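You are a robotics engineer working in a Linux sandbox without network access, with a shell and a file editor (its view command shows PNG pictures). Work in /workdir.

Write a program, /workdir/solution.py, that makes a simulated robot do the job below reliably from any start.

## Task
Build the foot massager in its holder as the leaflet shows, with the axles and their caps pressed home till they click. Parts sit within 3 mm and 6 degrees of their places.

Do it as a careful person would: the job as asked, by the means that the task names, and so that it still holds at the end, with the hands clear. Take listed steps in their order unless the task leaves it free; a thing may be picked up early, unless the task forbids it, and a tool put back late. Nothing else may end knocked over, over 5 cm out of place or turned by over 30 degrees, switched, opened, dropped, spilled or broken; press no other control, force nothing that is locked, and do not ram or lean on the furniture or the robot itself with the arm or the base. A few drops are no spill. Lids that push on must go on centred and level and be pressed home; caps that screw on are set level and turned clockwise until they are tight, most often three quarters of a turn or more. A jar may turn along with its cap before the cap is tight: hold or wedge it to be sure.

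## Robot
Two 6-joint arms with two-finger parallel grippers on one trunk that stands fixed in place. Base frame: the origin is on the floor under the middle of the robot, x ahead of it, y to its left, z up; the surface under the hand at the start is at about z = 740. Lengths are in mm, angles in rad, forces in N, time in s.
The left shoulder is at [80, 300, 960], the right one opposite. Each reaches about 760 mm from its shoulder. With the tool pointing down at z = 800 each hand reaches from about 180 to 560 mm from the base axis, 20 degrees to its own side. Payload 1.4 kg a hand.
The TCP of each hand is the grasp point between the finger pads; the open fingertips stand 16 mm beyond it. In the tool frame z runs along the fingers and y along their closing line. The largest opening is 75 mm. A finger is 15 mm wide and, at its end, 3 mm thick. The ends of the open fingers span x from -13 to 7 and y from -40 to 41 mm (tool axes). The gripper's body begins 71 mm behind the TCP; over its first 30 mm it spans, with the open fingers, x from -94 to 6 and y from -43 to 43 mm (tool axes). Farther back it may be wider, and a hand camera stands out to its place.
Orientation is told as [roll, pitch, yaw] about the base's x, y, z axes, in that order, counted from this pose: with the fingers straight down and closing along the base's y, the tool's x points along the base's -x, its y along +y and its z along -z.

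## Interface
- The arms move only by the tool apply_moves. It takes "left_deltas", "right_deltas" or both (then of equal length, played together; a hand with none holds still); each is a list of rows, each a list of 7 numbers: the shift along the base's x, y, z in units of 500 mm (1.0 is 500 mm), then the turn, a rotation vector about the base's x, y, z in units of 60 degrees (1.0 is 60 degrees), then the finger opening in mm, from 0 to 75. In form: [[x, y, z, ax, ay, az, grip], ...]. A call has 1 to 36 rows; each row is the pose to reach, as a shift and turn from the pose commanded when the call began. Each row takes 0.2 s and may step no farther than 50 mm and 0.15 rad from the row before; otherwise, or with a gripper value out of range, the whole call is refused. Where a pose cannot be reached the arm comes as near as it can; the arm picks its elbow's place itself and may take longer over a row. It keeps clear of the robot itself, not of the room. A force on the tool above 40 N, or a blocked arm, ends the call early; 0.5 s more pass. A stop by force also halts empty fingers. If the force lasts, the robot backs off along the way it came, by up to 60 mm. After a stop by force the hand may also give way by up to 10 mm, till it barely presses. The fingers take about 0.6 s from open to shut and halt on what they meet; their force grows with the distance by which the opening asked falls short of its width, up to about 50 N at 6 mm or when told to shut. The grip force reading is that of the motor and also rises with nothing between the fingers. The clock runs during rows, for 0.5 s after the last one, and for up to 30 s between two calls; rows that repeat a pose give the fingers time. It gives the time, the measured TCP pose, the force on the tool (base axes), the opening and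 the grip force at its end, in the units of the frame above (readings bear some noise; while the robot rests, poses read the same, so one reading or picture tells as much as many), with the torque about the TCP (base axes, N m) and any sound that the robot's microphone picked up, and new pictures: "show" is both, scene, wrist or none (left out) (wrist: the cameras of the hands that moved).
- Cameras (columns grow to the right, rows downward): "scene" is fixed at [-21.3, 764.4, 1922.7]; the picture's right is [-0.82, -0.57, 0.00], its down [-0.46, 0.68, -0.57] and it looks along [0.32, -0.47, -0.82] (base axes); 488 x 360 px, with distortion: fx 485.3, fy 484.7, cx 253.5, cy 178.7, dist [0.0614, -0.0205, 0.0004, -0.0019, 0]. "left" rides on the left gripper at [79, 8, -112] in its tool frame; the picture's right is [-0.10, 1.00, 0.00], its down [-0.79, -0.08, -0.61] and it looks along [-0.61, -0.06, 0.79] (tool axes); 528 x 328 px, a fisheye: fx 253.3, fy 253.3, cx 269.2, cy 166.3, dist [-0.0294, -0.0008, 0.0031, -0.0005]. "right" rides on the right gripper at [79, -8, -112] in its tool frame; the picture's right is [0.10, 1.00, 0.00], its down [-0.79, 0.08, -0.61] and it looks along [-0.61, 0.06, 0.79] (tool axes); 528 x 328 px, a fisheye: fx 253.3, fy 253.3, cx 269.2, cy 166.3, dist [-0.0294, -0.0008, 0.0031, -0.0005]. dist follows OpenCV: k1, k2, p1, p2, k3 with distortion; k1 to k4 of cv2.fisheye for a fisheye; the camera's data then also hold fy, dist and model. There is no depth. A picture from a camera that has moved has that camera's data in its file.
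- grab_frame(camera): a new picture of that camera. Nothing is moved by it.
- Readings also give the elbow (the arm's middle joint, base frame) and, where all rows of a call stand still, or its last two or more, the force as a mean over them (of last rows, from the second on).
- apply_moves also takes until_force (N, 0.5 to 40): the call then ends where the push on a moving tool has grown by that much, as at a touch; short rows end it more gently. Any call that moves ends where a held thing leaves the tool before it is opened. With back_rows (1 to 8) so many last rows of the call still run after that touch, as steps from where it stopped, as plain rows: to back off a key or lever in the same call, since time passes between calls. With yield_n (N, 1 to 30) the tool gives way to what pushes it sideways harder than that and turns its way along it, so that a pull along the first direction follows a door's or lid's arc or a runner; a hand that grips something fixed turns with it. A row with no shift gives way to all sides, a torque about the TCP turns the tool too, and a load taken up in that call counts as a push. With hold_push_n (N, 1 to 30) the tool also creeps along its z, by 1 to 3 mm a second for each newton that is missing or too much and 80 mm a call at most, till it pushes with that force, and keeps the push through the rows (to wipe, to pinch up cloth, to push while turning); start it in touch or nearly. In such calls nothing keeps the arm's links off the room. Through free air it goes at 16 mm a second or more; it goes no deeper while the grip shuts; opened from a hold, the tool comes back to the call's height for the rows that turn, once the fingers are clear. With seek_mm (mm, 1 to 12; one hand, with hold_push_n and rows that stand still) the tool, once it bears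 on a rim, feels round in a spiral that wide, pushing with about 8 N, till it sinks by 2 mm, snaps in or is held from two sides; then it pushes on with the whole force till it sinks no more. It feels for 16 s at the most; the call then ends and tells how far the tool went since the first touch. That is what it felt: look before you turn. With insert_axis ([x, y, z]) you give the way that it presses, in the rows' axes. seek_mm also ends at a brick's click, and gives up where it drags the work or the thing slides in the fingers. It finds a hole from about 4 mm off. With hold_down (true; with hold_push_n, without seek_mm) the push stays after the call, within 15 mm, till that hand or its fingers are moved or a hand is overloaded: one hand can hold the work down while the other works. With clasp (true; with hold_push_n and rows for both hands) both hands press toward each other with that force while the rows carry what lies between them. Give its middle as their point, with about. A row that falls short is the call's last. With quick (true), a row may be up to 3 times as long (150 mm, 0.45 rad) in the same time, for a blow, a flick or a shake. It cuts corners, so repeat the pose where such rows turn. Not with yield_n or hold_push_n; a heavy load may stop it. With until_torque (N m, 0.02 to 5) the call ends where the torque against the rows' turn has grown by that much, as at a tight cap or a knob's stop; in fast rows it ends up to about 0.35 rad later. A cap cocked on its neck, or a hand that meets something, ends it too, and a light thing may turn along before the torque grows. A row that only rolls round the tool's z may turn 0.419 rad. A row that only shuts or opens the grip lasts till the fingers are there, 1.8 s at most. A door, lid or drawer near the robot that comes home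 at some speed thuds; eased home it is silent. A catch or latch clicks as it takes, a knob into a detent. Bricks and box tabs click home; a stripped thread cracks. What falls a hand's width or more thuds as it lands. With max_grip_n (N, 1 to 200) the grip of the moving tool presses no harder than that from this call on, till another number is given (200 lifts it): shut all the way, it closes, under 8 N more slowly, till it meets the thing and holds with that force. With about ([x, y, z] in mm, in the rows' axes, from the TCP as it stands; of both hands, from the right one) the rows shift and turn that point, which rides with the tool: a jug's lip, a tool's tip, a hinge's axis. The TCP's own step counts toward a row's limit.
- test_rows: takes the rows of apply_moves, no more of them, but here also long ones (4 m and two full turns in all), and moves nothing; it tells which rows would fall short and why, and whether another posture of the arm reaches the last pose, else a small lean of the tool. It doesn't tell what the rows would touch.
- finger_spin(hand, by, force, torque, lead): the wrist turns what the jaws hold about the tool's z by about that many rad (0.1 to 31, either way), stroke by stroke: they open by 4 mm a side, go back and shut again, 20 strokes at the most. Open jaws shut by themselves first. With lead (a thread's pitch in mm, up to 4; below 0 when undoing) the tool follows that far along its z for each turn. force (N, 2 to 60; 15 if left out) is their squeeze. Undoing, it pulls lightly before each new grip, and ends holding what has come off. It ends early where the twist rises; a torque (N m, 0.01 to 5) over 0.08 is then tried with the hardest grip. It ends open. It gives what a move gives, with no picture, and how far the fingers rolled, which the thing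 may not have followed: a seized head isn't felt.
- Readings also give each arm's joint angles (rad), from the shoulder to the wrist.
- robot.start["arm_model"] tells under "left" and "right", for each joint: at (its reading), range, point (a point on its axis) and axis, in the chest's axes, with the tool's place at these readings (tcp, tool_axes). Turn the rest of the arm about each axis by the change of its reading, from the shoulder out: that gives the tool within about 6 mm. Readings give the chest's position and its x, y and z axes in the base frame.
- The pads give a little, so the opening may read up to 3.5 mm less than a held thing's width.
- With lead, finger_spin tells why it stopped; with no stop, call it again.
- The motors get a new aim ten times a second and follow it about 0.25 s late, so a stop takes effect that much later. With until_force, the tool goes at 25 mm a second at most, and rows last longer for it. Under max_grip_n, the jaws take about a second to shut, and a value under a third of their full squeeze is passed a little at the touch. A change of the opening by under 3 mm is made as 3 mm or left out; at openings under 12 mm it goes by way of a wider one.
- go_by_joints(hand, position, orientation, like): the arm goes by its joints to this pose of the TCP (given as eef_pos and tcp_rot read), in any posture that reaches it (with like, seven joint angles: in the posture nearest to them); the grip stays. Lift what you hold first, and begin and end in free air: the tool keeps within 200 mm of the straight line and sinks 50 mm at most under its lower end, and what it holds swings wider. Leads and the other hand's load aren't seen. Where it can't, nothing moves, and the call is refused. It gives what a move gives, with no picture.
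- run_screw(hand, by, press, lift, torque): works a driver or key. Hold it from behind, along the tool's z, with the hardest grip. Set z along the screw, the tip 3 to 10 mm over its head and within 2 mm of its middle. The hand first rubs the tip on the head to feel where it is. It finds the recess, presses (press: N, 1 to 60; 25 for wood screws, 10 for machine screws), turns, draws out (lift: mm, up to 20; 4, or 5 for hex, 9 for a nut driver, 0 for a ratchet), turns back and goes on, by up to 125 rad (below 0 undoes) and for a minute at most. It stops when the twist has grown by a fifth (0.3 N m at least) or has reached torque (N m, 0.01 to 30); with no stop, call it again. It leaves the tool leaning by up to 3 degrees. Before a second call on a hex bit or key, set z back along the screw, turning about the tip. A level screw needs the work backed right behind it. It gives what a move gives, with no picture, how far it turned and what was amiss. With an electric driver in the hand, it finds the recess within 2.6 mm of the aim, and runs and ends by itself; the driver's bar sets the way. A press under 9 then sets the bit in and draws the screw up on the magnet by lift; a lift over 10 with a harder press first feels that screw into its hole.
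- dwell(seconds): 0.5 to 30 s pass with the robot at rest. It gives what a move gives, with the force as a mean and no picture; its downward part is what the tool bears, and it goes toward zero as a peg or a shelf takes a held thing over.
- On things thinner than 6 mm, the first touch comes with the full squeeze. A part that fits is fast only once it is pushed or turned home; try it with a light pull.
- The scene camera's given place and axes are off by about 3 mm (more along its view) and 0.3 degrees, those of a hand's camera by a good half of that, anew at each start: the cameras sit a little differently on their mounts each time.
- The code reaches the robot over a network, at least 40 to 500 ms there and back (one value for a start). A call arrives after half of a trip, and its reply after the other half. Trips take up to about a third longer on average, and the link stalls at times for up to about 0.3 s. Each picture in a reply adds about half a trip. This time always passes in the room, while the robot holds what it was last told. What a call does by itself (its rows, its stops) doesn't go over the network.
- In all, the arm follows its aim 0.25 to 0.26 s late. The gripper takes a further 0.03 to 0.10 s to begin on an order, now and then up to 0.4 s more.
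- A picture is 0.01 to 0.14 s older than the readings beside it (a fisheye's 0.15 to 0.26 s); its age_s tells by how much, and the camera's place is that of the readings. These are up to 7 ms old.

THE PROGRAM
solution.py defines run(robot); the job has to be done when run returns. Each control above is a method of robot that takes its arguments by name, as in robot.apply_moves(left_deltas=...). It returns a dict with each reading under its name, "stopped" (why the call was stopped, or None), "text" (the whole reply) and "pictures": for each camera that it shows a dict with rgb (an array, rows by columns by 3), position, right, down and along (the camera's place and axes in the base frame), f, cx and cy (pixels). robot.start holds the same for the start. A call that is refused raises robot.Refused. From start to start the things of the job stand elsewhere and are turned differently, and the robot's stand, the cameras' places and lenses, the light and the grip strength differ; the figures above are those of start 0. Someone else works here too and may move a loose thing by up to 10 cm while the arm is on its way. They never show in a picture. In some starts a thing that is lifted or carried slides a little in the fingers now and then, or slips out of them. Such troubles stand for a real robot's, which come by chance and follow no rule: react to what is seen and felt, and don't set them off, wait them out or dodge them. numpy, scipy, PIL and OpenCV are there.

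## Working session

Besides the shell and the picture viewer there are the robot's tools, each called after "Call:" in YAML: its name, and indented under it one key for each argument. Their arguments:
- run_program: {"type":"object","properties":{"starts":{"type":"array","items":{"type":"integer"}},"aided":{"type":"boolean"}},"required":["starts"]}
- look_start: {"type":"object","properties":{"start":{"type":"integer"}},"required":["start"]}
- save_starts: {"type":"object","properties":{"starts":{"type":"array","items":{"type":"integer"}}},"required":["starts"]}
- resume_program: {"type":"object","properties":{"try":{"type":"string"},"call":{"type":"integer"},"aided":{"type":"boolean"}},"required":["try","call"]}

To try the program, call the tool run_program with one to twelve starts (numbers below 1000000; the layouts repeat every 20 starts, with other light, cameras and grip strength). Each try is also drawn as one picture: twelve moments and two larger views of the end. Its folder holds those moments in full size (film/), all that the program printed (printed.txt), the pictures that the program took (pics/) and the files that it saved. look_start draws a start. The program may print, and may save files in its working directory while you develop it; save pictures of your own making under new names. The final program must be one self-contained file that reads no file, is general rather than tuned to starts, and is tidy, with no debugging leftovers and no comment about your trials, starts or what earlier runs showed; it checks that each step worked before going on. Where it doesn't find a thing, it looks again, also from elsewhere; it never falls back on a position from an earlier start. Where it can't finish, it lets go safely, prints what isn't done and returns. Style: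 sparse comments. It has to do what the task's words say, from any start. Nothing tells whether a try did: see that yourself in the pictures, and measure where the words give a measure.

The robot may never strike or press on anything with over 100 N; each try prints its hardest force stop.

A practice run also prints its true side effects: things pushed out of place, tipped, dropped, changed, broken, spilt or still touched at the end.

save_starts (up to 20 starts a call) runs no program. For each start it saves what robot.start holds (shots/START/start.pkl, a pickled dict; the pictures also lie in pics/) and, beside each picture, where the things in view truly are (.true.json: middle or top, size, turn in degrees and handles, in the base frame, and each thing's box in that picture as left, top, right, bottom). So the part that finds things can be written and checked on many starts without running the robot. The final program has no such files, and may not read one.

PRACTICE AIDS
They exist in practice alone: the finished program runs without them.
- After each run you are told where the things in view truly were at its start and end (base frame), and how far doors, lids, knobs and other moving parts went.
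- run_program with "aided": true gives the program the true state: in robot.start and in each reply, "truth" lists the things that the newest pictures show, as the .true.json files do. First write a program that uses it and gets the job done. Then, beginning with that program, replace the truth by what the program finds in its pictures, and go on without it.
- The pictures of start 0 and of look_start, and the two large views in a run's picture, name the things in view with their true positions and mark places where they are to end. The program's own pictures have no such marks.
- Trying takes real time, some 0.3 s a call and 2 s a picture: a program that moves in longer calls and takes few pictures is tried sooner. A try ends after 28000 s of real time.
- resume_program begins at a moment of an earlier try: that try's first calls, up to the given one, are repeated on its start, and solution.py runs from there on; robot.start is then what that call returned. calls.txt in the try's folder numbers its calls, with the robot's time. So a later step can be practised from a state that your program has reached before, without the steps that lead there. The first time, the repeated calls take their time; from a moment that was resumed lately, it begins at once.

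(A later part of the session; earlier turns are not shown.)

```bash
cd /workdir && cat src/10_geometry.py src/20_shapes.py src/30_camera.py
```

```text
"""Builds the foot massager: axles, rollers, rail, rollers, end board and caps, as the leaflet shows."""
import functools
import itertools

import cv2
import numpy as np
from scipy.spatial.distance import cdist
from scipy.spatial.transform import Rotation

TABLE = 740.0
UP = np.array([0.0, 0.0, 1.0])
DOWN = np.diag([-1.0, 1.0, -1.0])


class Trouble(Exception):
    """A step did not work."""


class Blocked(Trouble):
    """An arm finds no free way."""


def norm(v):
    return np.linalg.norm(v, axis=-1)


def unit(v):
    return v / (norm(v)[..., None] + 1e-12)


def turn(axis, angle):
    c, s = np.cos(angle), np.sin(angle)
    rot = np.zeros(np.shape(angle) + (3, 3))
    i, j = (axis + 1) % 3, (axis + 2) % 3
    rot[..., axis, axis] = 1
    rot[..., i, i] = rot[..., j, j] = c
    rot[..., j, i], rot[..., i, j] = s, -s
    return rot


def spin(vector):
    return Rotation.from_rotvec(vector).as_matrix()


def pose(place, rot=np.eye(3)):
    place = np.asarray(place, float)
    out = np.zeros(np.broadcast_shapes(place.shape[:-1], rot.shape[:-2]) + (4, 4))
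    out[..., :3, :3], out[..., :3, 3], out[..., 3, 3] = rot, place, 1
    return out


def inverse(frame):
    return np.linalg.inv(frame)


def carry(frame, points):
    return np.asarray(points, float) @ np.swapaxes(frame[..., :3, :3], -1, -2) + (
        frame[..., None, :3, 3] if frame.ndim > 2 else frame[:3, 3])


def bump(frame, step):
    """The frame shifted by step[:3] and turned about its own origin by step[3:]."""
    step = np.asarray(step, float)
    return pose(frame[..., :3, 3] + step[..., :3], spin(step[..., 3:]) @ frame[..., :3, :3])


def shifted(frame, shift):
    return pose(frame[..., :3, 3] + shift, frame[..., :3, :3])


def gap(frame, other):
    """The step that bumps other onto frame."""
    rot = frame[..., :3, :3] @ np.swapaxes(other[..., :3, :3], -1, -2)
    return np.concatenate([frame[..., :3, 3] - other[..., :3, 3], Rotation.from_matrix(rot).as_rotvec()], -1)


def standing(x, y, yaw=0.0, z=TABLE):
    return pose(np.stack(np.broadcast_arrays(x, y, z), -1), turn(2, yaw))


def heading(frame):
    return np.arctan2(frame[..., 1, 0], frame[..., 0, 0])


def lean(frame):
    return np.degrees(np.arccos(np.clip(frame[..., 2, 2], -1, 1)))


def tool(yaw, tilt):
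    """Fingers leaning from straight down toward the heading yaw by tilt, their closing line level."""
    return turn(2, yaw) @ turn(1, -np.radians(tilt)) @ DOWN


def grid(*axes):
    return np.array(list(itertools.product(*axes)), float)


def lathe(profile, n=32):
    a = np.arange(n) * 2 * np.pi / n
    return np.vstack([np.c_[r * np.cos(a), r * np.sin(a), np.full(n, z)] for r, z in profile])


def slab(length, width, bottom, top, corner):
    a = np.concatenate([np.linspace(0.001, 1.57, 5) + k * np.pi / 2 for k in range(4)])
    way = np.c_[np.cos(a), np.sin(a)]
    rim = np.sign(way) * [length / 2 - corner, width / 2 - corner] + corner * way
    return np.vstack([np.c_[rim, np.full(len(rim), z)] for z in (bottom, top)])


# Each kind has its origin in the middle of its underside. A block is (half length, half width, corner, bottom, top).
PITCH, STAND_PITCH = 46.0, 48.0
BASE_TOP, AXLE_LENGTH, AXLE_DEPTH = 23.7, 224.0, 14.0
LEAFLET_SLOPE = pose([0, 0, 0], turn(1, -np.radians(61)))


class Kind:
    def __init__(self, name, family, hulls, block, holes=(), colour="wood"):
        self.name, self.family, self.hulls, self.block, self.colour = name, family, hulls, block, colour
        self.holes = [lathe([(radius, z)]) + [x, 0, 0] for x, z, radius in holes]
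        self.height = block[4]


def three_holes(z, radius):
    return [(k * PITCH, z, radius) for k in (-1, 0, 1)]


RIBBED = Kind("ribbed roller", "roller", [lathe([(15.5, 0.6), (18.9, 3.8), (18.9, 38.0), (15.5, 41.6)])],
              (19, 19, 19, 0, 42), [(0, 40.5, 5.5)])
KNOBBED = Kind("knobbed roller", "roller", [lathe([(15.3, 0.4), (18.0, 5.0), (18.0, 37.0), (15.3, 41.6)])],
               (19, 19, 19, 0, 42), [(0, 40.7, 5.5)])
END = Kind("end board", "board", [slab(150.3, 50.2, 0, 17.8, 8)], (75, 25, 8, 0, 18), three_holes(17.7, 5.3))
RAIL = Kind("middle rail", "board", [slab(150.3, 50.2, 0, 13.8, 8)], (75, 25, 8, 0, 14), three_holes(13.8, 5.2))
CAP = Kind("cap", "cap", [lathe([(10.3, 0), (10.9, 1), (10.9, 9.5), (9.5, 12.7), (5.5, 14)])],
           (11, 11, 11, 0, 14), colour="red")
AXLE = Kind("axle", "axle", [lathe([(3.3, 0), (5, 2), (5, AXLE_LENGTH - 2), (3.3, AXLE_LENGTH)])],
            (5, 5, 5, 0, AXLE_LENGTH))
HOLDER = Kind("holder", "holder", [slab(209.1, 94.8, 0, 5.6, 0.5), slab(150, 50, 6, BASE_TOP, 8)],
              (105, 48, 1, 0, 24), three_holes(BASE_TOP, 5.1))
STAND = Kind("axle stand", "stand", [slab(149.5, 79.8, 0, 39.7, 2)], (75, 40, 1, 0, 40))
LEAFLET = Kind("leaflet", "leaflet", [grid((1, 298.5), (-211, 211), (0,))], (300, 213, 1, -60, 2), colour="white")
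STOCK, SURPLUS = {"holder": 1, "stand": 1, "board": 2, "roller": 12, "cap": 3, "axle": 3}, 3
ANY_WAY = standing(0, 0, np.radians(np.arange(0, 180, 5)), 0)
UPRIGHT = [(HOLDER, standing(0, 0, np.radians([86, 90, 94]), 0)), (STAND, ANY_WAY), (END, ANY_WAY),
           (RIBBED, ANY_WAY[:1]), (CAP, ANY_WAY[:1])]
SHADES = {"roller": (KNOBBED, RIBBED), "board": (RAIL, END)}

# The robot's shelf, trunk and shoulders.
FIXTURES = [(pose([40, 0, 800]), (124, 444, 1, 0, 58)), (pose([0, 0, 800]), (45, 45, 45, 0, 900)),
            (pose([60, 300, 800]), (62, 62, 62, 0, 215)), (pose([60, -300, 800]), (62, 62, 62, 0, 215))]


def shelved(eye, rays):
    """Whether the rays from eye meet the robot's shelf."""
    ends = [(corner - eye) / (rays + 1e-9) for corner in ([-84, -444, 800], [166, 444, 860])]
    return np.minimum(*ends).max(-1).clip(0) < np.maximum(*ends).min(-1)


def hand_hulls(opening):
    """Fingers and gripper body in the tool frame."""
    hulls = [grid((-94, 8), (-46, 46), (-101, -66))]
    for side in (-1, 1):
        tip, waist, root = (grid((x, 7), (side * opening / 2, side * (opening / 2 + thick)), depths)
                            for x, thick, depths in ((-9, 3, (16,)), (-25, 8, (-12,)), (-92, 30, (-56, -68))))
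        hulls += [np.vstack([tip, waist]), np.vstack([waist, root])]
    return hulls


@functools.lru_cache(None)
def hand_balls(opening, sign):
    """Spheres (x, y, z, radius) that cover the hand in the tool frame."""
    balls = []
    for z, far, radius in ((13.5, -9, 2.5), (9, -11, 2.5), (4, -14, 3), (-2, -18, 3.5), (-9, -23, 4.5), (-18, -33, 6),
                           (-29, -48, 8), (-42, -66, 11), (-56, -90, 14)):
        for x in np.linspace(far + radius, 7 - radius, int((7 - far) / radius / 1.5)):
            balls += [(x, side * (opening / 2 + radius), z, radius) for side in (-1, 1)]
    balls += [(x, y, -80, 15) for x in np.linspace(-81, -7, 6) for y in np.linspace(-32, 32, 5)]
    balls += [(-72, y, -105, 22) for y in (-20, 0, 20)] + [(-44, 0, z, 33) for z in (-105, -130, -155, -180)]
    balls += [(x, -8 * sign, -123, 8) for x in range(-5, 80, 12)] + [(87, -8 * sign, -122, 18)]
    return np.array(balls)


def kind_balls(kind):
    half, width, _, bottom, top = kind.block
    if kind.family == "board":
        points, radius = grid(np.linspace(-66, 66, 12), np.linspace(-16, 16, 4), (top / 2,)), 9
    else:
        radius = min(width, top / 2)
        points = grid((0,), (0,), np.linspace(radius, top - radius, int(top / radius / 1.5)))
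        if kind is CAP:
            points = lathe([(4, 7)], 6)
    return np.c_[points, np.full(len(points), radius)]


def block_distance(points, block):
    half, width, corner, bottom, top = block
    flat = np.abs(points[..., :2]) - [half - corner, width - corner]
    side = norm(np.maximum(flat, 0)) + np.minimum(flat.max(-1), 0) - corner
    over = np.abs(points[..., 2] - (top + bottom) / 2) - (top - bottom) / 2
    return np.hypot(np.maximum(side, 0), np.maximum(over, 0)) + np.minimum(np.maximum(side, over), 0)


def outline(hull, eye, spacing):
    """Points along the contour of a convex body seen from eye, and the outward directions there."""
    rays = hull - eye
    along = unit(rays.mean(0))
    u = unit(np.cross(along, [0.3, 0.5, 0.81]))
    flat = rays @ np.c_[u, np.cross(along, u)] / np.maximum(rays @ along, 1)[:, None]
    order = cv2.convexHull((flat * 1000).astype(np.float32), returnPoints=False)[:, 0]
    order = np.r_[order, order[0]]
    way = np.r_[0, np.cumsum(norm(np.diff(unit(rays[order]), axis=0)))]
    marks = np.linspace(0, way[-1], max(10, int(way[-1] / spacing)), endpoint=False)

    def at(s):
        return np.stack([np.interp(s % way[-1], way, hull[order, k]) for k in range(3)], 1)

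    points = at(marks)
    outward = unit(np.cross(at(marks + 0.003) - at(marks - 0.003), points - eye))
    return points, outward * np.sign(np.sum(outward * (points - hull.mean(0))))


class View:
    """One picture: its lens, its place on its mount and its pixels sorted by colour."""

    def __init__(self, picture, mount, offset):
        self.mount, self.offset, self.frame = mount, offset, None
        self.focal = np.array([picture["f"], picture.get("fy", picture["f"])])
        self.centre = np.array([picture["cx"], picture["cy"]])
        self.dist = np.r_[picture.get("dist", []), np.zeros(5)]
        self.fisheye = picture.get("model") == "fisheye"
        rgb = np.asarray(picture["rgb"], np.float32)
        self.shape = rgb.shape[:2]
        cloth = rgb[rgb[..., 2] > rgb[..., 0] + 4]
        cloth = np.median(cloth, 0) if len(cloth) > 2000 else np.array([76.0, 88.0, 101.0])
        balance = np.array([66.0, 86.0, 106.0]) / cloth
        self.rgb = rgb * np.clip(balance / balance[1], [0.78, 1, 1], [1, 1, 1.2]).astype(np.float32)
        self.light = self.rgb.mean(2)
        self.warmth = self.rgb[..., 0] - self.rgb[..., 2]
        red, green, blue = cv2.split(cv2.GaussianBlur(self.rgb, (0, 0), 0.7))
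        warm = (red - blue) / (red + blue + 12)
        rows, cols = np.indices(self.shape)
        self.valid = np.hypot(cols - self.centre[0], rows - self.centre[1]) < (262 if self.fisheye else 1e4)
        glare = rgb[..., 0] > 190
        self.blue = (warm < -0.09) & ~glare & self.valid
        self.wood = (warm > 0.11) & self.valid
        self.red = self.wood & (red - green > 0.25 * (red + green + 12))
        self.white = ~self.blue & (warm < 0.15) & (green > 0.9 * cloth[1]) & self.valid

    @property
    def eye(self):
        return self.frame[:3, 3]

    def project(self, points):
        v = (points - self.eye) @ self.frame[:3, :3]
        k = self.dist
        if self.fisheye:
            r = np.hypot(v[..., 0], v[..., 1]) + 1e-9
            t = np.minimum(np.arctan2(r, v[..., 2]), 1.6)
            s = t * t
            flat = v[..., :2] * (t * (1 + s * (k[0] + s * (k[1] + s * (k[2] + s * k[3])))) / r)[..., None]
        else:
            x, y = np.moveaxis(np.clip(v[..., :2] / np.maximum(v[..., 2:], 1), -1.2, 1.2), -1, 0)
            s = x * x + y * y
            g = 1 + s * (k[0] + s * (k[1] + s * k[4]))
            flat = np.stack([x * g + 2 * k[2] * x * y + k[3] * (s + 2 * x * x),
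                             y * g + 2 * k[3] * x * y + k[2] * (s + 2 * y * y)], -1)
        return flat * self.focal + self.centre

    def rays(self, pixels):
        aim = np.array(pixels, float)
        for _ in range(4):
            flat = (aim - self.centre) / self.focal
            t = norm(flat)[..., None] + 1e-9
            rays = np.concatenate([flat * np.sin(t) / t, np.cos(t)] if self.fisheye else [flat, t / t], -1)
            rays = rays @ self.frame[:3, :3].T
            aim += pixels - self.project(self.eye + 100 * rays)
        return rays

    def on_plane(self, pixels, z):
        rays = self.rays(pixels)
        return self.eye + rays * (z - self.eye[2]) / np.minimum(rays[..., 2:], -1e-3)

    def shelf(self):
        coarse = np.stack(np.meshgrid(np.arange(3.5, self.shape[1], 8), np.arange(3.5, self.shape[0], 8)), -1)
        hidden = cv2.dilate(shelved(self.eye, self.rays(coarse)).astype(np.uint8), np.ones((2, 2)))
        return cv2.resize(hidden, self.shape[::-1], interpolation=cv2.INTER_NEAREST)

    def pick(self, image, pixels, outside=0):
        col, row = np.moveaxis(np.rint(pixels).astype(int), -1, 0)
        within = (col >= 0) & (row >= 0) & (col < self.shape[1]) & (row < self.shape[0])
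        return np.where(within, image[row * within, col * within], outside)

    @staticmethod
    def smooth(image, pixels):
        pixels = pixels.astype(np.float32)
        return cv2.remap(image, pixels[..., 0], pixels[..., 1], cv2.INTER_LINEAR, borderMode=cv2.BORDER_REPLICATE)

    def covers(self, hull):
        middle = hull.mean(0)
        size = norm(hull - middle).max() / norm(middle - self.eye) * self.focal[0] * 1.3
        if unit(middle - self.eye) @ self.frame[:3, 2] < 0.05:
            return False
        return bool(np.all(np.abs(self.project(middle) - self.centre) < self.centre + size + 20))

    def paint(self, image, hull, value, grow=0):
        rim = np.rint(self.project(outline(hull, self.eye, 0.012)[0]) * 8).astype(np.int32)
        cv2.fillPoly(image, [rim], value, shift=3)
        if grow:
            cv2.polylines(image, [rim], True, value, 2 * grow + 1, shift=3)

    def edges(self, pixels, normals, reach, look):
        """Along each normal, the offset of the best edge of that look, and whether there is one."""
        steps = np.arange(-int(reach) - 3, int(reach) + 3.1, 0.5)
        line = pixels[:, None] + steps[None, :, None] * normals[:, None]
        across = np.c_[-normals[:, 1], normals[:, 0]][:, None]
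        light, warmth = (sum(self.smooth(image, line + k * across) for k in (-0.8, 0, 0.8)) / 3
                         for image in (self.light, self.warmth))
        rise = light[:, 7:-3] - light[:, 3:-7]
        fall = warmth[:, 3:-7] - warmth[:, 7:-3]
        inner, outer, steps = line[:, :-10], line[:, 10:], steps[5:-5]
        if look == "hole":
            strength = rise
            fits = (rise > 0.2 * light[:, 10:]) & (self.pick(self.wood, outer) > 0)
        elif look == "white":
            strength = -rise
            fits = (self.pick(self.white, inner) > 0) & (self.pick(self.blue, outer) > 0)
        else:
            strength = np.hypot(np.maximum(fall, 0), 0.45 * rise)
            own = self.red if look == "red" else self.wood
            fits = (self.pick(own, inner) > 0) & (self.pick(own | ~self.valid, outer, 1) == 0)
        a, b, c = strength[:, :-2], strength[:, 1:-1], strength[:, 2:]
        worth = (fits[:, 1:-1] & (b >= a) & (b >= c) & (b > 6)) * b * np.exp(-0.5 * (steps[1:-1] / reach) ** 2)
        best = np.arange(len(worth)), worth.argmax(1)
        fine = 0.25 * (a[best] - c[best]) / np.minimum(a[best] - 2 * b[best] + c[best], -1e-6)
        return steps[1:-1][best[1]] + np.clip(fine, -0.3, 0.3), worth[best] > 0
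```

```bash
cd /workdir && cat src/40_kinematics.py src/60_arm.py src/70_rig.py
```

```text
JOINT_LOW = np.array([-2.583, -1.536, 0.40, -1.536, 0.035, -2.059])
JOINT_HIGH = np.array([3.019, 2.059, 3.054, 1.536, 3.107, 2.059])
JOINT_STIFFNESS = np.array([80.0, 80.0, 80.0, 10.0, 10.0, 10.0])
UPPER_ARM, FOREARM, WRIST, HAND = 264.0, np.array([245.0, 0, 60]), 74.0, np.array([44.0, 0, 166.3])

# What the motors do not tell: joint zeros, tool place and turn, base place and tilt, sag, and play.
FAULT_MEAN = np.r_[np.zeros(17), 0, 0, 0.010, 0.015, -0.003, -0.001, -0.001, -0.0035, -0.0035, -0.0035]
FAULT_SPREAD = np.r_[np.full(6, 0.035), np.full(3, 3.0), np.full(3, 0.015), np.full(3, 6.0), 0.015, 0.02,
                     0.002, 0.004, 0.015, 0.015, np.full(6, 0.002)]


class Linkage:
    """The kinematics of one arm, for any number of postures at once."""

    def __init__(self, sign):
        self.sign = sign
        self.base = np.array([60.0, -300.0 * sign, 960.0])
        self.faults = FAULT_MEAN.copy()

    def chain(self, q):
        """The tool pose that the motors read, a point on each joint's axis, and the axes."""
        q, s = np.moveaxis(q, -1, 0), self.sign
        waist = turn(2, s * q[0])
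        upper = waist @ turn(1, q[1])
        fore = upper @ turn(1, q[2] - np.pi / 2)
        wrist = fore @ turn(1, q[3] - np.pi / 2)
        hand = wrist @ turn(0, -s * (q[4] - np.pi / 2))
        rot = hand @ turn(2, -s * q[5]) @ DOWN
        links = [0 * waist[..., 0], 20 * waist[..., 0], UPPER_ARM * upper[..., 2], fore @ FOREARM,
                 -WRIST * wrist[..., 2], 0 * waist[..., 0]]
        points = self.base + np.cumsum(np.stack(links, -2), -2)
        axes = [s * waist[..., 2]] + [waist[..., 1]] * 3 + [-s * wrist[..., 0], -s * hand[..., 2]]
        return pose(points[..., 5, :] + rot @ HAND, rot), points, np.stack(axes, -2)

    def forward(self, q):
        return self.chain(q)[0]

    def jacobian(self, q):
        frame, points, axes = self.chain(q)
        return np.vstack([np.cross(axes, frame[:3, 3] - points).T, axes.T])

    def pushing(self, q, force):
        """What to ask of the soft joints so that the tool, held up at q, bears straight down with this force."""
        frame, points, axes = self.chain(q)
        return q - force * np.cross(axes, frame[..., None, :3, 3] - points)[..., 2] / 1000 / JOINT_STIFFNESS

    def backward(self, frame):
        rot = frame[..., :3, :3]
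        w = frame[..., :3, 3] - rot @ HAND - self.base
        waist = np.arctan2(w[..., 1], w[..., 0])
        m = turn(2, -waist) @ rot @ DOWN
        pitch = np.arctan2(m[..., 0, 2], m[..., 2, 2])
        out, high = norm(w[..., :2]) - 20 + WRIST * np.sin(pitch), w[..., 2] + WRIST * np.cos(pitch)
        fore = norm(FOREARM)
        bend = np.arccos(np.clip((out ** 2 + high ** 2 - UPPER_ARM ** 2 - fore ** 2) / (2 * UPPER_ARM * fore), -1, 1))
        shoulder = np.arctan2(out, high) - np.arctan2(fore * np.sin(bend), UPPER_ARM + fore * np.cos(bend))
        elbow = bend + np.arctan2(FOREARM[2], FOREARM[0])
        return np.stack([self.sign * waist, shoulder, elbow, pitch + np.pi - shoulder - elbow,
                         np.pi / 2 + self.sign * np.arcsin(np.clip(m[..., 1, 2], -1, 1)),
                         -self.sign * np.arctan2(m[..., 1, 0], m[..., 1, 1])], -1)

    def weight(self, q):
        """The torque of the arm's own weight about each joint."""
        frame, points, axes = self.chain(q)
        masses = ((1.3, points[..., 1:3, :].mean(-2), 2), (1.0, points[..., 2:4, :].mean(-2), 3),
                  (0.45, points[..., 3, :], 3), (0.4, points[..., 4, :], 4),
                  (0.75, points[..., 4, :] + 70 * frame[..., :3, 2], 6))
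        return sum((np.cross(at[..., None, :] - points, -9.81e-3 * mass * UP) * axes).sum(-1) * (np.arange(6) < joints)
                   for mass, at, joints in masses)

    def truly(self, q, play=0.0, faults=None):
        """Where the tool truly is at these readings; play tells the way that each joint last went."""
        f = self.faults if faults is None else faults
        sag = np.zeros(f.shape[:-1] + (6,))
        sag[..., 1:5] = f[..., 17:21]
        frame = self.forward(q + f[..., :6] + sag * self.weight(q) + f[..., 21:] * play)
        footing = pose(self.base + f[..., 12:15], turn(0, f[..., 15]) @ turn(1, f[..., 16])) @ pose(-self.base)
        return footing @ frame @ pose(f[..., 6:9], spin(f[..., 9:12]))

    def posture(self, frame, play=0.0):
        """The readings at which the tool truly has this pose."""
        q = aim = self.backward(frame)
        for _ in range(4):
            q = q + aim - self.backward(self.truly(q, play))
        return q

    @staticmethod
    def leeway(q):
        return np.minimum(q - JOINT_LOW, JOINT_HIGH - q).min(-1)


FRICTION = np.array([0.0065, 0.013, 0.0095, 0.016, 0.015, 0.019])
WOBBLE = np.array([0.9, 0.9, 0.9, 0.003, 0.003, 0.003])
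STICTION = np.array([1.1, 1.3, 1.5, 1.3, 1.9, 1.1])
SELF_SPAN = np.array([1, 1, 1, 150, 150, 150])


def camera_frame(picture):
    axes = np.array([picture["right"], picture["down"], picture["along"]], float).T
    return pose(picture["position"], Rotation.from_matrix(axes).as_matrix())


class Arm(Linkage):
    """One arm: its readings, where its hand truly is, and rows that lead each joint by its friction."""

    def __init__(self, side, start):
        super().__init__(-1 if side == "left" else 1)
        self.side, self.index, self.load, self.grip = side, None, None, 75.0
        self.play, self.wobble, self.aim, self.sure = np.zeros(6), np.zeros(6), None, True
        self.stiction = np.tile(STICTION, (2, 1))
        self.read(start)
        self.camera = inverse(self.reading) @ camera_frame(start["pictures"][side])

    def read(self, reply):
        side = self.side
        rot = Rotation.from_euler("xyz", reply[side + "_tcp_rot"]).as_matrix()
        self.width, self.force = reply[side + "_gripper_width"], np.array(reply[side + "_force"], float)
        self.reckon(pose(reply[side + "_eef_pos"], rot @ DOWN), np.delete(reply[side + "_joint angles"], 2))

    def reckon(self, reading, q):
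        weight = np.array([6, 6, 6, 2000, 2000, 2000])
        slope = np.vstack([self.jacobian(q) * weight[:, None], 3000 * np.eye(6)])
        self.q = q + np.linalg.lstsq(slope, np.r_[gap(reading, self.forward(q)) * weight, np.zeros(6)], None)[0]
        self.reading, self.aim = reading, self.q.copy() if self.aim is None else self.aim
        self.play = np.clip((self.aim - self.q) / self.drag(self.q), -1, 1)
        self.nudge(np.zeros(len(self.faults) + 6))

    def drag(self, q):
        """How far each moving joint trails its aim."""
        return FRICTION + 0.12 * np.abs(self.weight(q)) / JOINT_STIFFNESS

    def nudge(self, step):
        self.faults, self.wobble = self.faults + step[:-6], self.wobble + step[-6:]
        self.frame = bump(self.truly(self.q, self.play), self.wobble)
        self.angles = self.q + self.faults[21:] * self.play
        self.rates = None

    def slope(self, size):
        if self.rates is None:
            tries = self.truly(self.q, self.play, self.faults + np.diag(FAULT_SPREAD) * 0.01)
            self.rates = np.c_[gap(tries, self.truly(self.q, self.play)).T / (FAULT_SPREAD * 0.01), np.eye(6)]
        rows = np.zeros((6, size))
        rows[:, self.index] = self.rates
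        return rows

    def hulls(self, from_hand):
        """What of the arm may hide things in a picture."""
        hulls = [carry(self.frame, hull) for hull in hand_hulls(self.width)]
        if not from_hand:
            cube = grid(*[(-32, 32)] * 3)
            joints = [*self.chain(self.q)[1][1:5], carry(self.frame, [-44, 0, -100])]
            hulls += [np.vstack([a + cube, b + cube]) for a, b in zip(joints, joints[1:])]
            hulls.append(carry(self.frame, grid((0, 102), (-20, 20), (-137, -107))))
        return hulls

    def balls(self, q, opening, load=None):
        """Centres and radii of spheres that cover the forearm, the hand and its load at these postures."""
        hand = hand_balls(opening, self.sign)
        if load is not None:
            hand = np.vstack([hand, load])
        joints = self.chain(q)[1]
        links = [joints[..., 2, :] + share * (joints[..., 3, :] - joints[..., 2, :]) for share in np.linspace(0, 1, 7)]
        links = np.stack(links + [joints[..., 3:5, :].mean(-2), joints[..., 4, :]], -2)
        return np.concatenate([links, carry(self.truly(q), hand[:, :3])], -2), np.r_[np.full(9, 52), hand[:, 3]]

    def holds(self, kind):
        return -6 < self.width - 2 * kind.block[1] < 3

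    def load_balls(self):
        return gripped(self.load.kind, self.load.local) if self.load else None

    def line(self, goal):
        """Postures along the straight way to the true pose goal."""
        step = gap(goal, self.frame)
        shares = np.linspace(0, 1, int(norm(step * SELF_SPAN) / 5) + 2)[1:, None]
        return self.posture(bump(self.frame, shares * step - self.wobble))

    def aims(self, postures):
        """What to ask of the joints to pass through the postures; a joint that turns back first crosses its play."""
        aims, last, play = [self.aim], self.angles, self.play
        busy = np.abs(postures - last).max(0) > 0.15 * FRICTION
        for q, lead in zip(postures, self.drag(postures) - self.faults[21:]):
            play = np.where(busy & (np.abs(q - last) > 1e-4), np.sign(q - last), play * busy)
            aims += [last + lead * play, q + lead * play]
            last = q
        return np.array(aims)

    def spaced(self, aims, pace):
        """One aim for each row, at most pace mm apart."""
        frames = self.forward(aims)
        steps = gap(frames[1:], frames[:-1])
        way = np.r_[0, np.cumsum(np.maximum(norm(steps[:, :3]) / pace, norm(steps[:, 3:]) / 0.12) + 1e-9)]
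        marks = np.linspace(0, way[-1], int(way[-1]) + 2)[1:]
        return np.stack([np.interp(marks, way, joint) for joint in aims.T], 1)

    def rows(self, aims):
        steps = gap(self.forward(aims), self.forward(self.aim)) / np.repeat([500, np.pi / 3], 3)
        return np.c_[steps, np.full(len(steps), self.grip)].tolist()

    def pulse(self, step):
        """Aims that jolt the joints over their friction by this small step and leave them without strain."""
        way = np.sign(step)
        jolt = way * self.stiction[(way > 0) * 1, range(6)] * self.drag(self.q) + step * [1, 1.6, 1.6, 1.6, 2.2, 2]
        jolt /= max(1, *norm((self.jacobian(self.q) @ jolt).reshape(2, 3)) / [40, 0.11])
        slow = np.where(np.arange(6) == 0, jolt, step)
        return self.q + np.array([0 * step, jolt, slow, slow, step])

    def learn(self, step, went):
        short = (np.abs(step) - went * np.sign(step) + 0.002 * (went * np.sign(step) < 0.001)) * (step != 0)
        which = (step > 0) * 1, range(6)
        self.stiction[which] += np.clip(0.7 * short / self.drag(self.q), -0.25, 0.25)
        self.stiction = np.clip(self.stiction, 0.6 * STICTION, 1.5 * STICTION)


def gripped(kind, local):
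    balls = kind_balls(kind)
    return np.c_[carry(local, balls[:, :3]), balls[:, 3]]
JERK = np.array([0.001, 0.002, 0.002, 0.002, 0.0015, 0.002])


class Rig:
    """The robot with its map: looking, and moving clear of what is known."""

    def __init__(self, robot):
        self.robot, self.map, self.sounds = robot, Map(), ""
        self.arms = self.map.arms = [Arm(side, robot.start) for side in ("left", "right")]
        for arm in self.arms:
            self.map.add(arm, np.r_[FAULT_SPREAD, WOBBLE])
        self.scene = self.map.add(Thing(None, camera_frame(robot.start["pictures"]["scene"])), np.repeat([4, 0.006], 3))
        self.draw = np.random.default_rng(0)

    def other(self, arm):
        return self.arms[arm is self.arms[0]]

    def view(self, mount):
        if mount is self.scene:
            return View(self.robot.grab_frame(camera="scene")["pictures"]["scene"], mount, np.eye(4))
        picture = self.robot.grab_frame(camera=mount.side)["pictures"][mount.side]
        mount.reckon(camera_frame(picture) @ inverse(mount.camera), mount.q)
        return View(picture, mount, mount.camera)

    def measure(self, *mounts):
        views = [self.view(mount) for mount in mounts]
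        self.map.fit(views)
        return views

    def look(self, *mounts):
        """Takes pictures and brings the map up to date: what they gainsay goes, and what is missing is sought."""
        views = self.measure(*mounts)
        trusted = [view for view in views if view.mount is self.scene or self.trusts(view)]
        if len(trusted) == len(views):
            for thing in list(self.map.things):
                if thing.clash > 0.2 and not thing.parent and thing.kind not in (LEAFLET, HOLDER):
                    self.map.remove(thing)
        wanted = [pattern for pattern in UPRIGHT if len(self.map.of(pattern[0].family)) < STOCK[pattern[0].family]]
        added = self.map.detect(trusted, wanted) if wanted else []
        if added:
            self.map.fit(trusted, added)
        for view in trusted:
            if self.map.of("holder") and not self.map.of("leaflet"):
                self.map.find_leaflet(view, self.map.of("holder")[0])
        return views

    def trusts(self, view):
        votes = [1 if thing.support > 0.5 and thing.clash < 0.1 else -1 if thing.clash > 0.2 else 0
                 for thing in view.things if thing.parent not in self.arms]
        return sum(votes) >= 0 and np.trace(self.map.vagueness(view.mount)[1][3:, 3:]) < 0.015 ** 2

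    def order(self, arm, aim, control, **arguments):
        try:
            reply = getattr(self.robot, control)(**arguments)
        except self.robot.Refused as why:
            raise Trouble(f"a move was refused ({why})") from why
        short = reply["stopped"] or ("out of reach" if "out of reach" in reply["text"] else None)
        before, arm.aim = arm.reading, aim
        for each in self.arms:
            each.read(reply)
        if short:
            arm.aim, arm.sure = arm.q.copy(), "commanded pose is now the measured" in reply["text"]
        share = 0.97 * np.exp(-norm(gap(arm.reading, before) * SELF_SPAN) / 150)
        arm.wobble *= share
        arm.nudge(np.zeros(len(arm.index)))
        self.map.fade(arm.index[-6:], share)
        self.map.loosen(arm, np.r_[0 * FAULT_SPREAD, WOBBLE * np.sqrt(1 - share ** 2)])
        self.sounds += str(reply.get("heard", ""))
        if short:
            raise Trouble(f"the {arm.side} arm was stopped ({short})")

    def send(self, arm, aims, rest=1, **options):
        rows = arm.rows(aims)
        self.order(arm, aims[-1], "apply_moves", **{arm.side + "_deltas": rows + rows[-1:] * rest}, **options)

    def anchor(self, arm):
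        """Gives the arm, in free air, a commanded pose that is known again."""
        frame = arm.forward(arm.q)
        self.order(arm, arm.q.copy(), "go_by_joints", hand=arm.side, position=frame[:3, 3].tolist(),
                   orientation=Rotation.from_matrix(frame[:3, :3] @ DOWN).as_euler("xyz").tolist(),
                   like=np.insert(arm.q, 2, 0).tolist())
        arm.sure = True

    def ease(self, arm):
        self.send(arm, arm.spaced(np.array([arm.aim, arm.q]), 15))

    def drive(self, arm, postures, pace=30):
        aims = arm.spaced(arm.aims(postures), pace)
        for part in np.array_split(aims, (len(aims) + 32) // 33):
            self.send(arm, part)
            if np.any(np.abs(arm.aim - arm.q) > 2 * arm.drag(arm.q) + 0.025):
                self.ease(arm)
                raise Trouble(f"the {arm.side} arm was held back")

    def glide(self, arm, goal, pace=15):
        postures = arm.line(goal)
        if arm.leeway(postures).min() < 0:
            raise Trouble(f"a pose lies beyond the {arm.side} arm")
        self.drive(arm, postures, pace)

    def settle(self, arm, goal, point, slack, along=None):
        """Edges the hand on, with the fewest joints, until its point (tool frame) is within slack of the goal's.

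        What lies along the given step counts only as height. Tells how many moves it took.
        """
        sets = grid(*[(0, 1)] * 6)[1:]
        count = np.eye(6) if along is None else np.eye(6) - np.outer(along / along[2] - np.eye(6)[2], np.eye(6)[2])
        for moves in range(14):
            measure = count @ lever(arm.frame[:3, :3] @ point) / slack[:, None]
            miss = measure @ gap(goal, arm.frame)
            if norm(miss) < 1 + 0.07 * moves:
                break
            slope = measure @ arm.jacobian(arm.q)
            steps = sets * (np.linalg.pinv(slope * sets[:, None]) @ miss)
            cost = norm(steps @ slope.T - miss) ** 2 + sets @ (norm(slope.T) * JERK) ** 2
            step = steps[cost.argmin()]
            step, before = step * min(1, 0.02 / np.abs(step).max()), arm.q
            self.send(arm, arm.pulse(step), rest=0)
            arm.learn(step, arm.q - before)
        return moves

    def grip(self, arm, opening, **options):
        arm.grip = float(opening)
        self.send(arm, arm.aim[None], **options)

    def clearance(self, arm, q, opening, load=None, skip=(), alone=False, floor=TABLE - 8):
        """For each posture, the least distance of the arm and its load from anything else."""
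        centres, radii = arm.balls(q, int(opening), load)
        own = len(radii) - (0 if load is None else len(load))
        least = (centres[:, :own, 2] - radii[:own]).min(1) - floor
        blocks = [(thing.frame, thing.kind.block) for thing in self.map.things
                  if thing not in skip and thing.parent not in self.arms]
        for frame, block in blocks + FIXTURES:
            back = inverse(frame)
            rough = block_distance(carry(back, centres[:, ::12]), block).min(1)
            near = rough < least.clip(max=60) + 150
            if near.any():
                least[near] = np.minimum(least[near], (block_distance(carry(back, centres[near]), block) - radii).min(1))
        if not alone:
            other = self.other(arm)
            theirs, sizes = other.balls(other.angles, int(other.width), other.load_balls())
            big = sizes > 8.5
            theirs, sizes = np.vstack([theirs[big], other.frame[:3, 3]]), np.r_[sizes[big], 25 + other.width / 2]
            big = radii > 4
            near = np.flatnonzero(cdist(centres[:, :14].reshape(-1, 3), theirs[::4]).reshape(len(q), -1).min(1) < 290)
            for k in near:
                least[k] = min(least[k], (cdist(centres[k, big], theirs) - sizes - radii[big, None]).min() - 42)
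        return least

    def route(self, arm, goal):
        """Postures that lead to the goal, by way of at most three others, with room to spare."""
        start, load = arm.angles, arm.load_balls()
        ends = self.clearance(arm, np.array([start, goal]), arm.width, load, floor=TABLE + 25)

        def eased(q, rise, back):
            frame = arm.forward(q)
            inward = unit((arm.base - frame[:3, 3]) * [1, 1, 0])
            return arm.backward(shifted(frame, rise * UP + back * inward))

        options = [[]]
        for _ in range(150):
            top, back = self.draw.uniform(830, 1130), self.draw.uniform(0, 1, 2) ** 2 * 260
            vias = [eased(q, max(top - arm.forward(q)[2, 3], 0), b) for q, b in zip((start, goal), back)]
            perch = self.perch(arm, np.degrees(self.draw.normal((start[0] + goal[0]) / 2, 0.3)), np.degrees(goal[5] / 2))
            options += [vias, [vias[0]], [vias[1]], [(vias[0] + vias[1]) / 2], [vias[0], perch, vias[1]]]
        options = [np.array([start, *vias, goal]) for vias in options]
        options = [corners for corners in options if len(corners) == 2 or arm.leeway(corners[1:-1]).min() > 0.06]
        spans = [norm(np.diff(corners, axis=0) * [450, 450, 350, 220, 180, 130]) for corners in options]
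        best, best_room = None, -1e9
        order = np.argsort([span.sum() + 40 * len(span) for span in spans])
        for k in order[np.unique(np.r_[0, np.linspace(0, len(order) - 1, 90)].astype(int))]:
            way = np.r_[0, np.cumsum(spans[k] + 1e-6)]
            marks = np.union1d(np.linspace(0, way[-1], int(way[-1] / 22) + 2), way)
            postures = np.stack([np.interp(marks, way, joint) for joint in options[k].T], 1)
            wanted = np.minimum(np.minimum(ends[0] + 0.12 * marks, ends[1] + 0.12 * (way[-1] - marks)) - 1.5, 28)
            room = (self.clearance(arm, postures, arm.width, load, floor=TABLE + 25) - wanted).min()
            if room > best_room:
                best, best_room = postures[1:], room
            if room > 0:
                break
        if best_room < -8:
            raise Blocked(f"the {arm.side} arm has no free way")
        return best

    def travel(self, arm, goal):
        """Moves the arm to a posture; the other one makes way if it has to."""
        try:
            postures = self.route(arm, goal)
        except Blocked:
            self.park(self.other(arm))
            postures = self.route(arm, goal)
        self.drive(arm, postures)

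    def park(self, arm):
        try:
            self.drive(arm, self.route(arm, self.perch(arm, -25)))
        except Blocked:
            for each in (self.other(arm), arm):
                self.drive(each, self.route(each, self.perch(each, -25)))

    def perch(self, arm, waist, roll=0.0):
        """A high posture near the shoulder, turned toward the middle by waist."""
        q = arm.backward(pose(arm.base + [270, 0, 85], tool(0, 14)))
        return q + np.radians([waist, 0, 0, 0, 0, roll])

    @staticmethod
    def apart(arm, q, avoid):
        centres, radii = arm.balls(q, int(arm.width))
        return all((cdist(centres, theirs) - sizes - radii[:, None]).min() > 75 for theirs, sizes in avoid)

    def observe(self, arm, targets, worth, avoid=()):
        """Takes the camera to the free place of most worth that shows all the targets, if there is one."""
        q = self.draw.uniform([-1.2, -0.6, 0.7, 0, 0.9, -1.85], [1.5, 1.3, 2.8, 1.45, 2.25, 1.85], (40000, 6))
        q[:, 3] = np.pi - q[:, 1] - q[:, 2] - q[:, 3]
        q = np.vstack([arm.angles, q[arm.leeway(q) > 0.1]])
        cameras = arm.truly(q) @ arm.camera
        eyes = cameras[:, None, :3, 3]
        rays = unit((targets - eyes) @ cameras[:, :3, :3])
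        shows = (rays[..., 2] > 0.64) & (rays[..., 1] > -0.5) & ((rays[..., 1] < -0.06) | (np.abs(rays[..., 0]) > 0.6))
        merit = worth(eyes[:, 0]) + 0.7 * (np.arange(len(q)) == 0)
        order = np.flatnonzero((shows & ~shelved(eyes, targets - eyes)).all(1))
        order = order[np.argsort(-merit[order])][:600]
        free = (k for k in order if self.apart(arm, q[k], avoid) and self.clearance(arm, q[k:k + 1], arm.width)[0] > 25)
        for k in itertools.islice(free, 4):
            try:
                if k:
                    self.drive(arm, self.route(arm, q[k]))
                    self.ease(arm)
                return True
            except Blocked:
                pass
        return False
```

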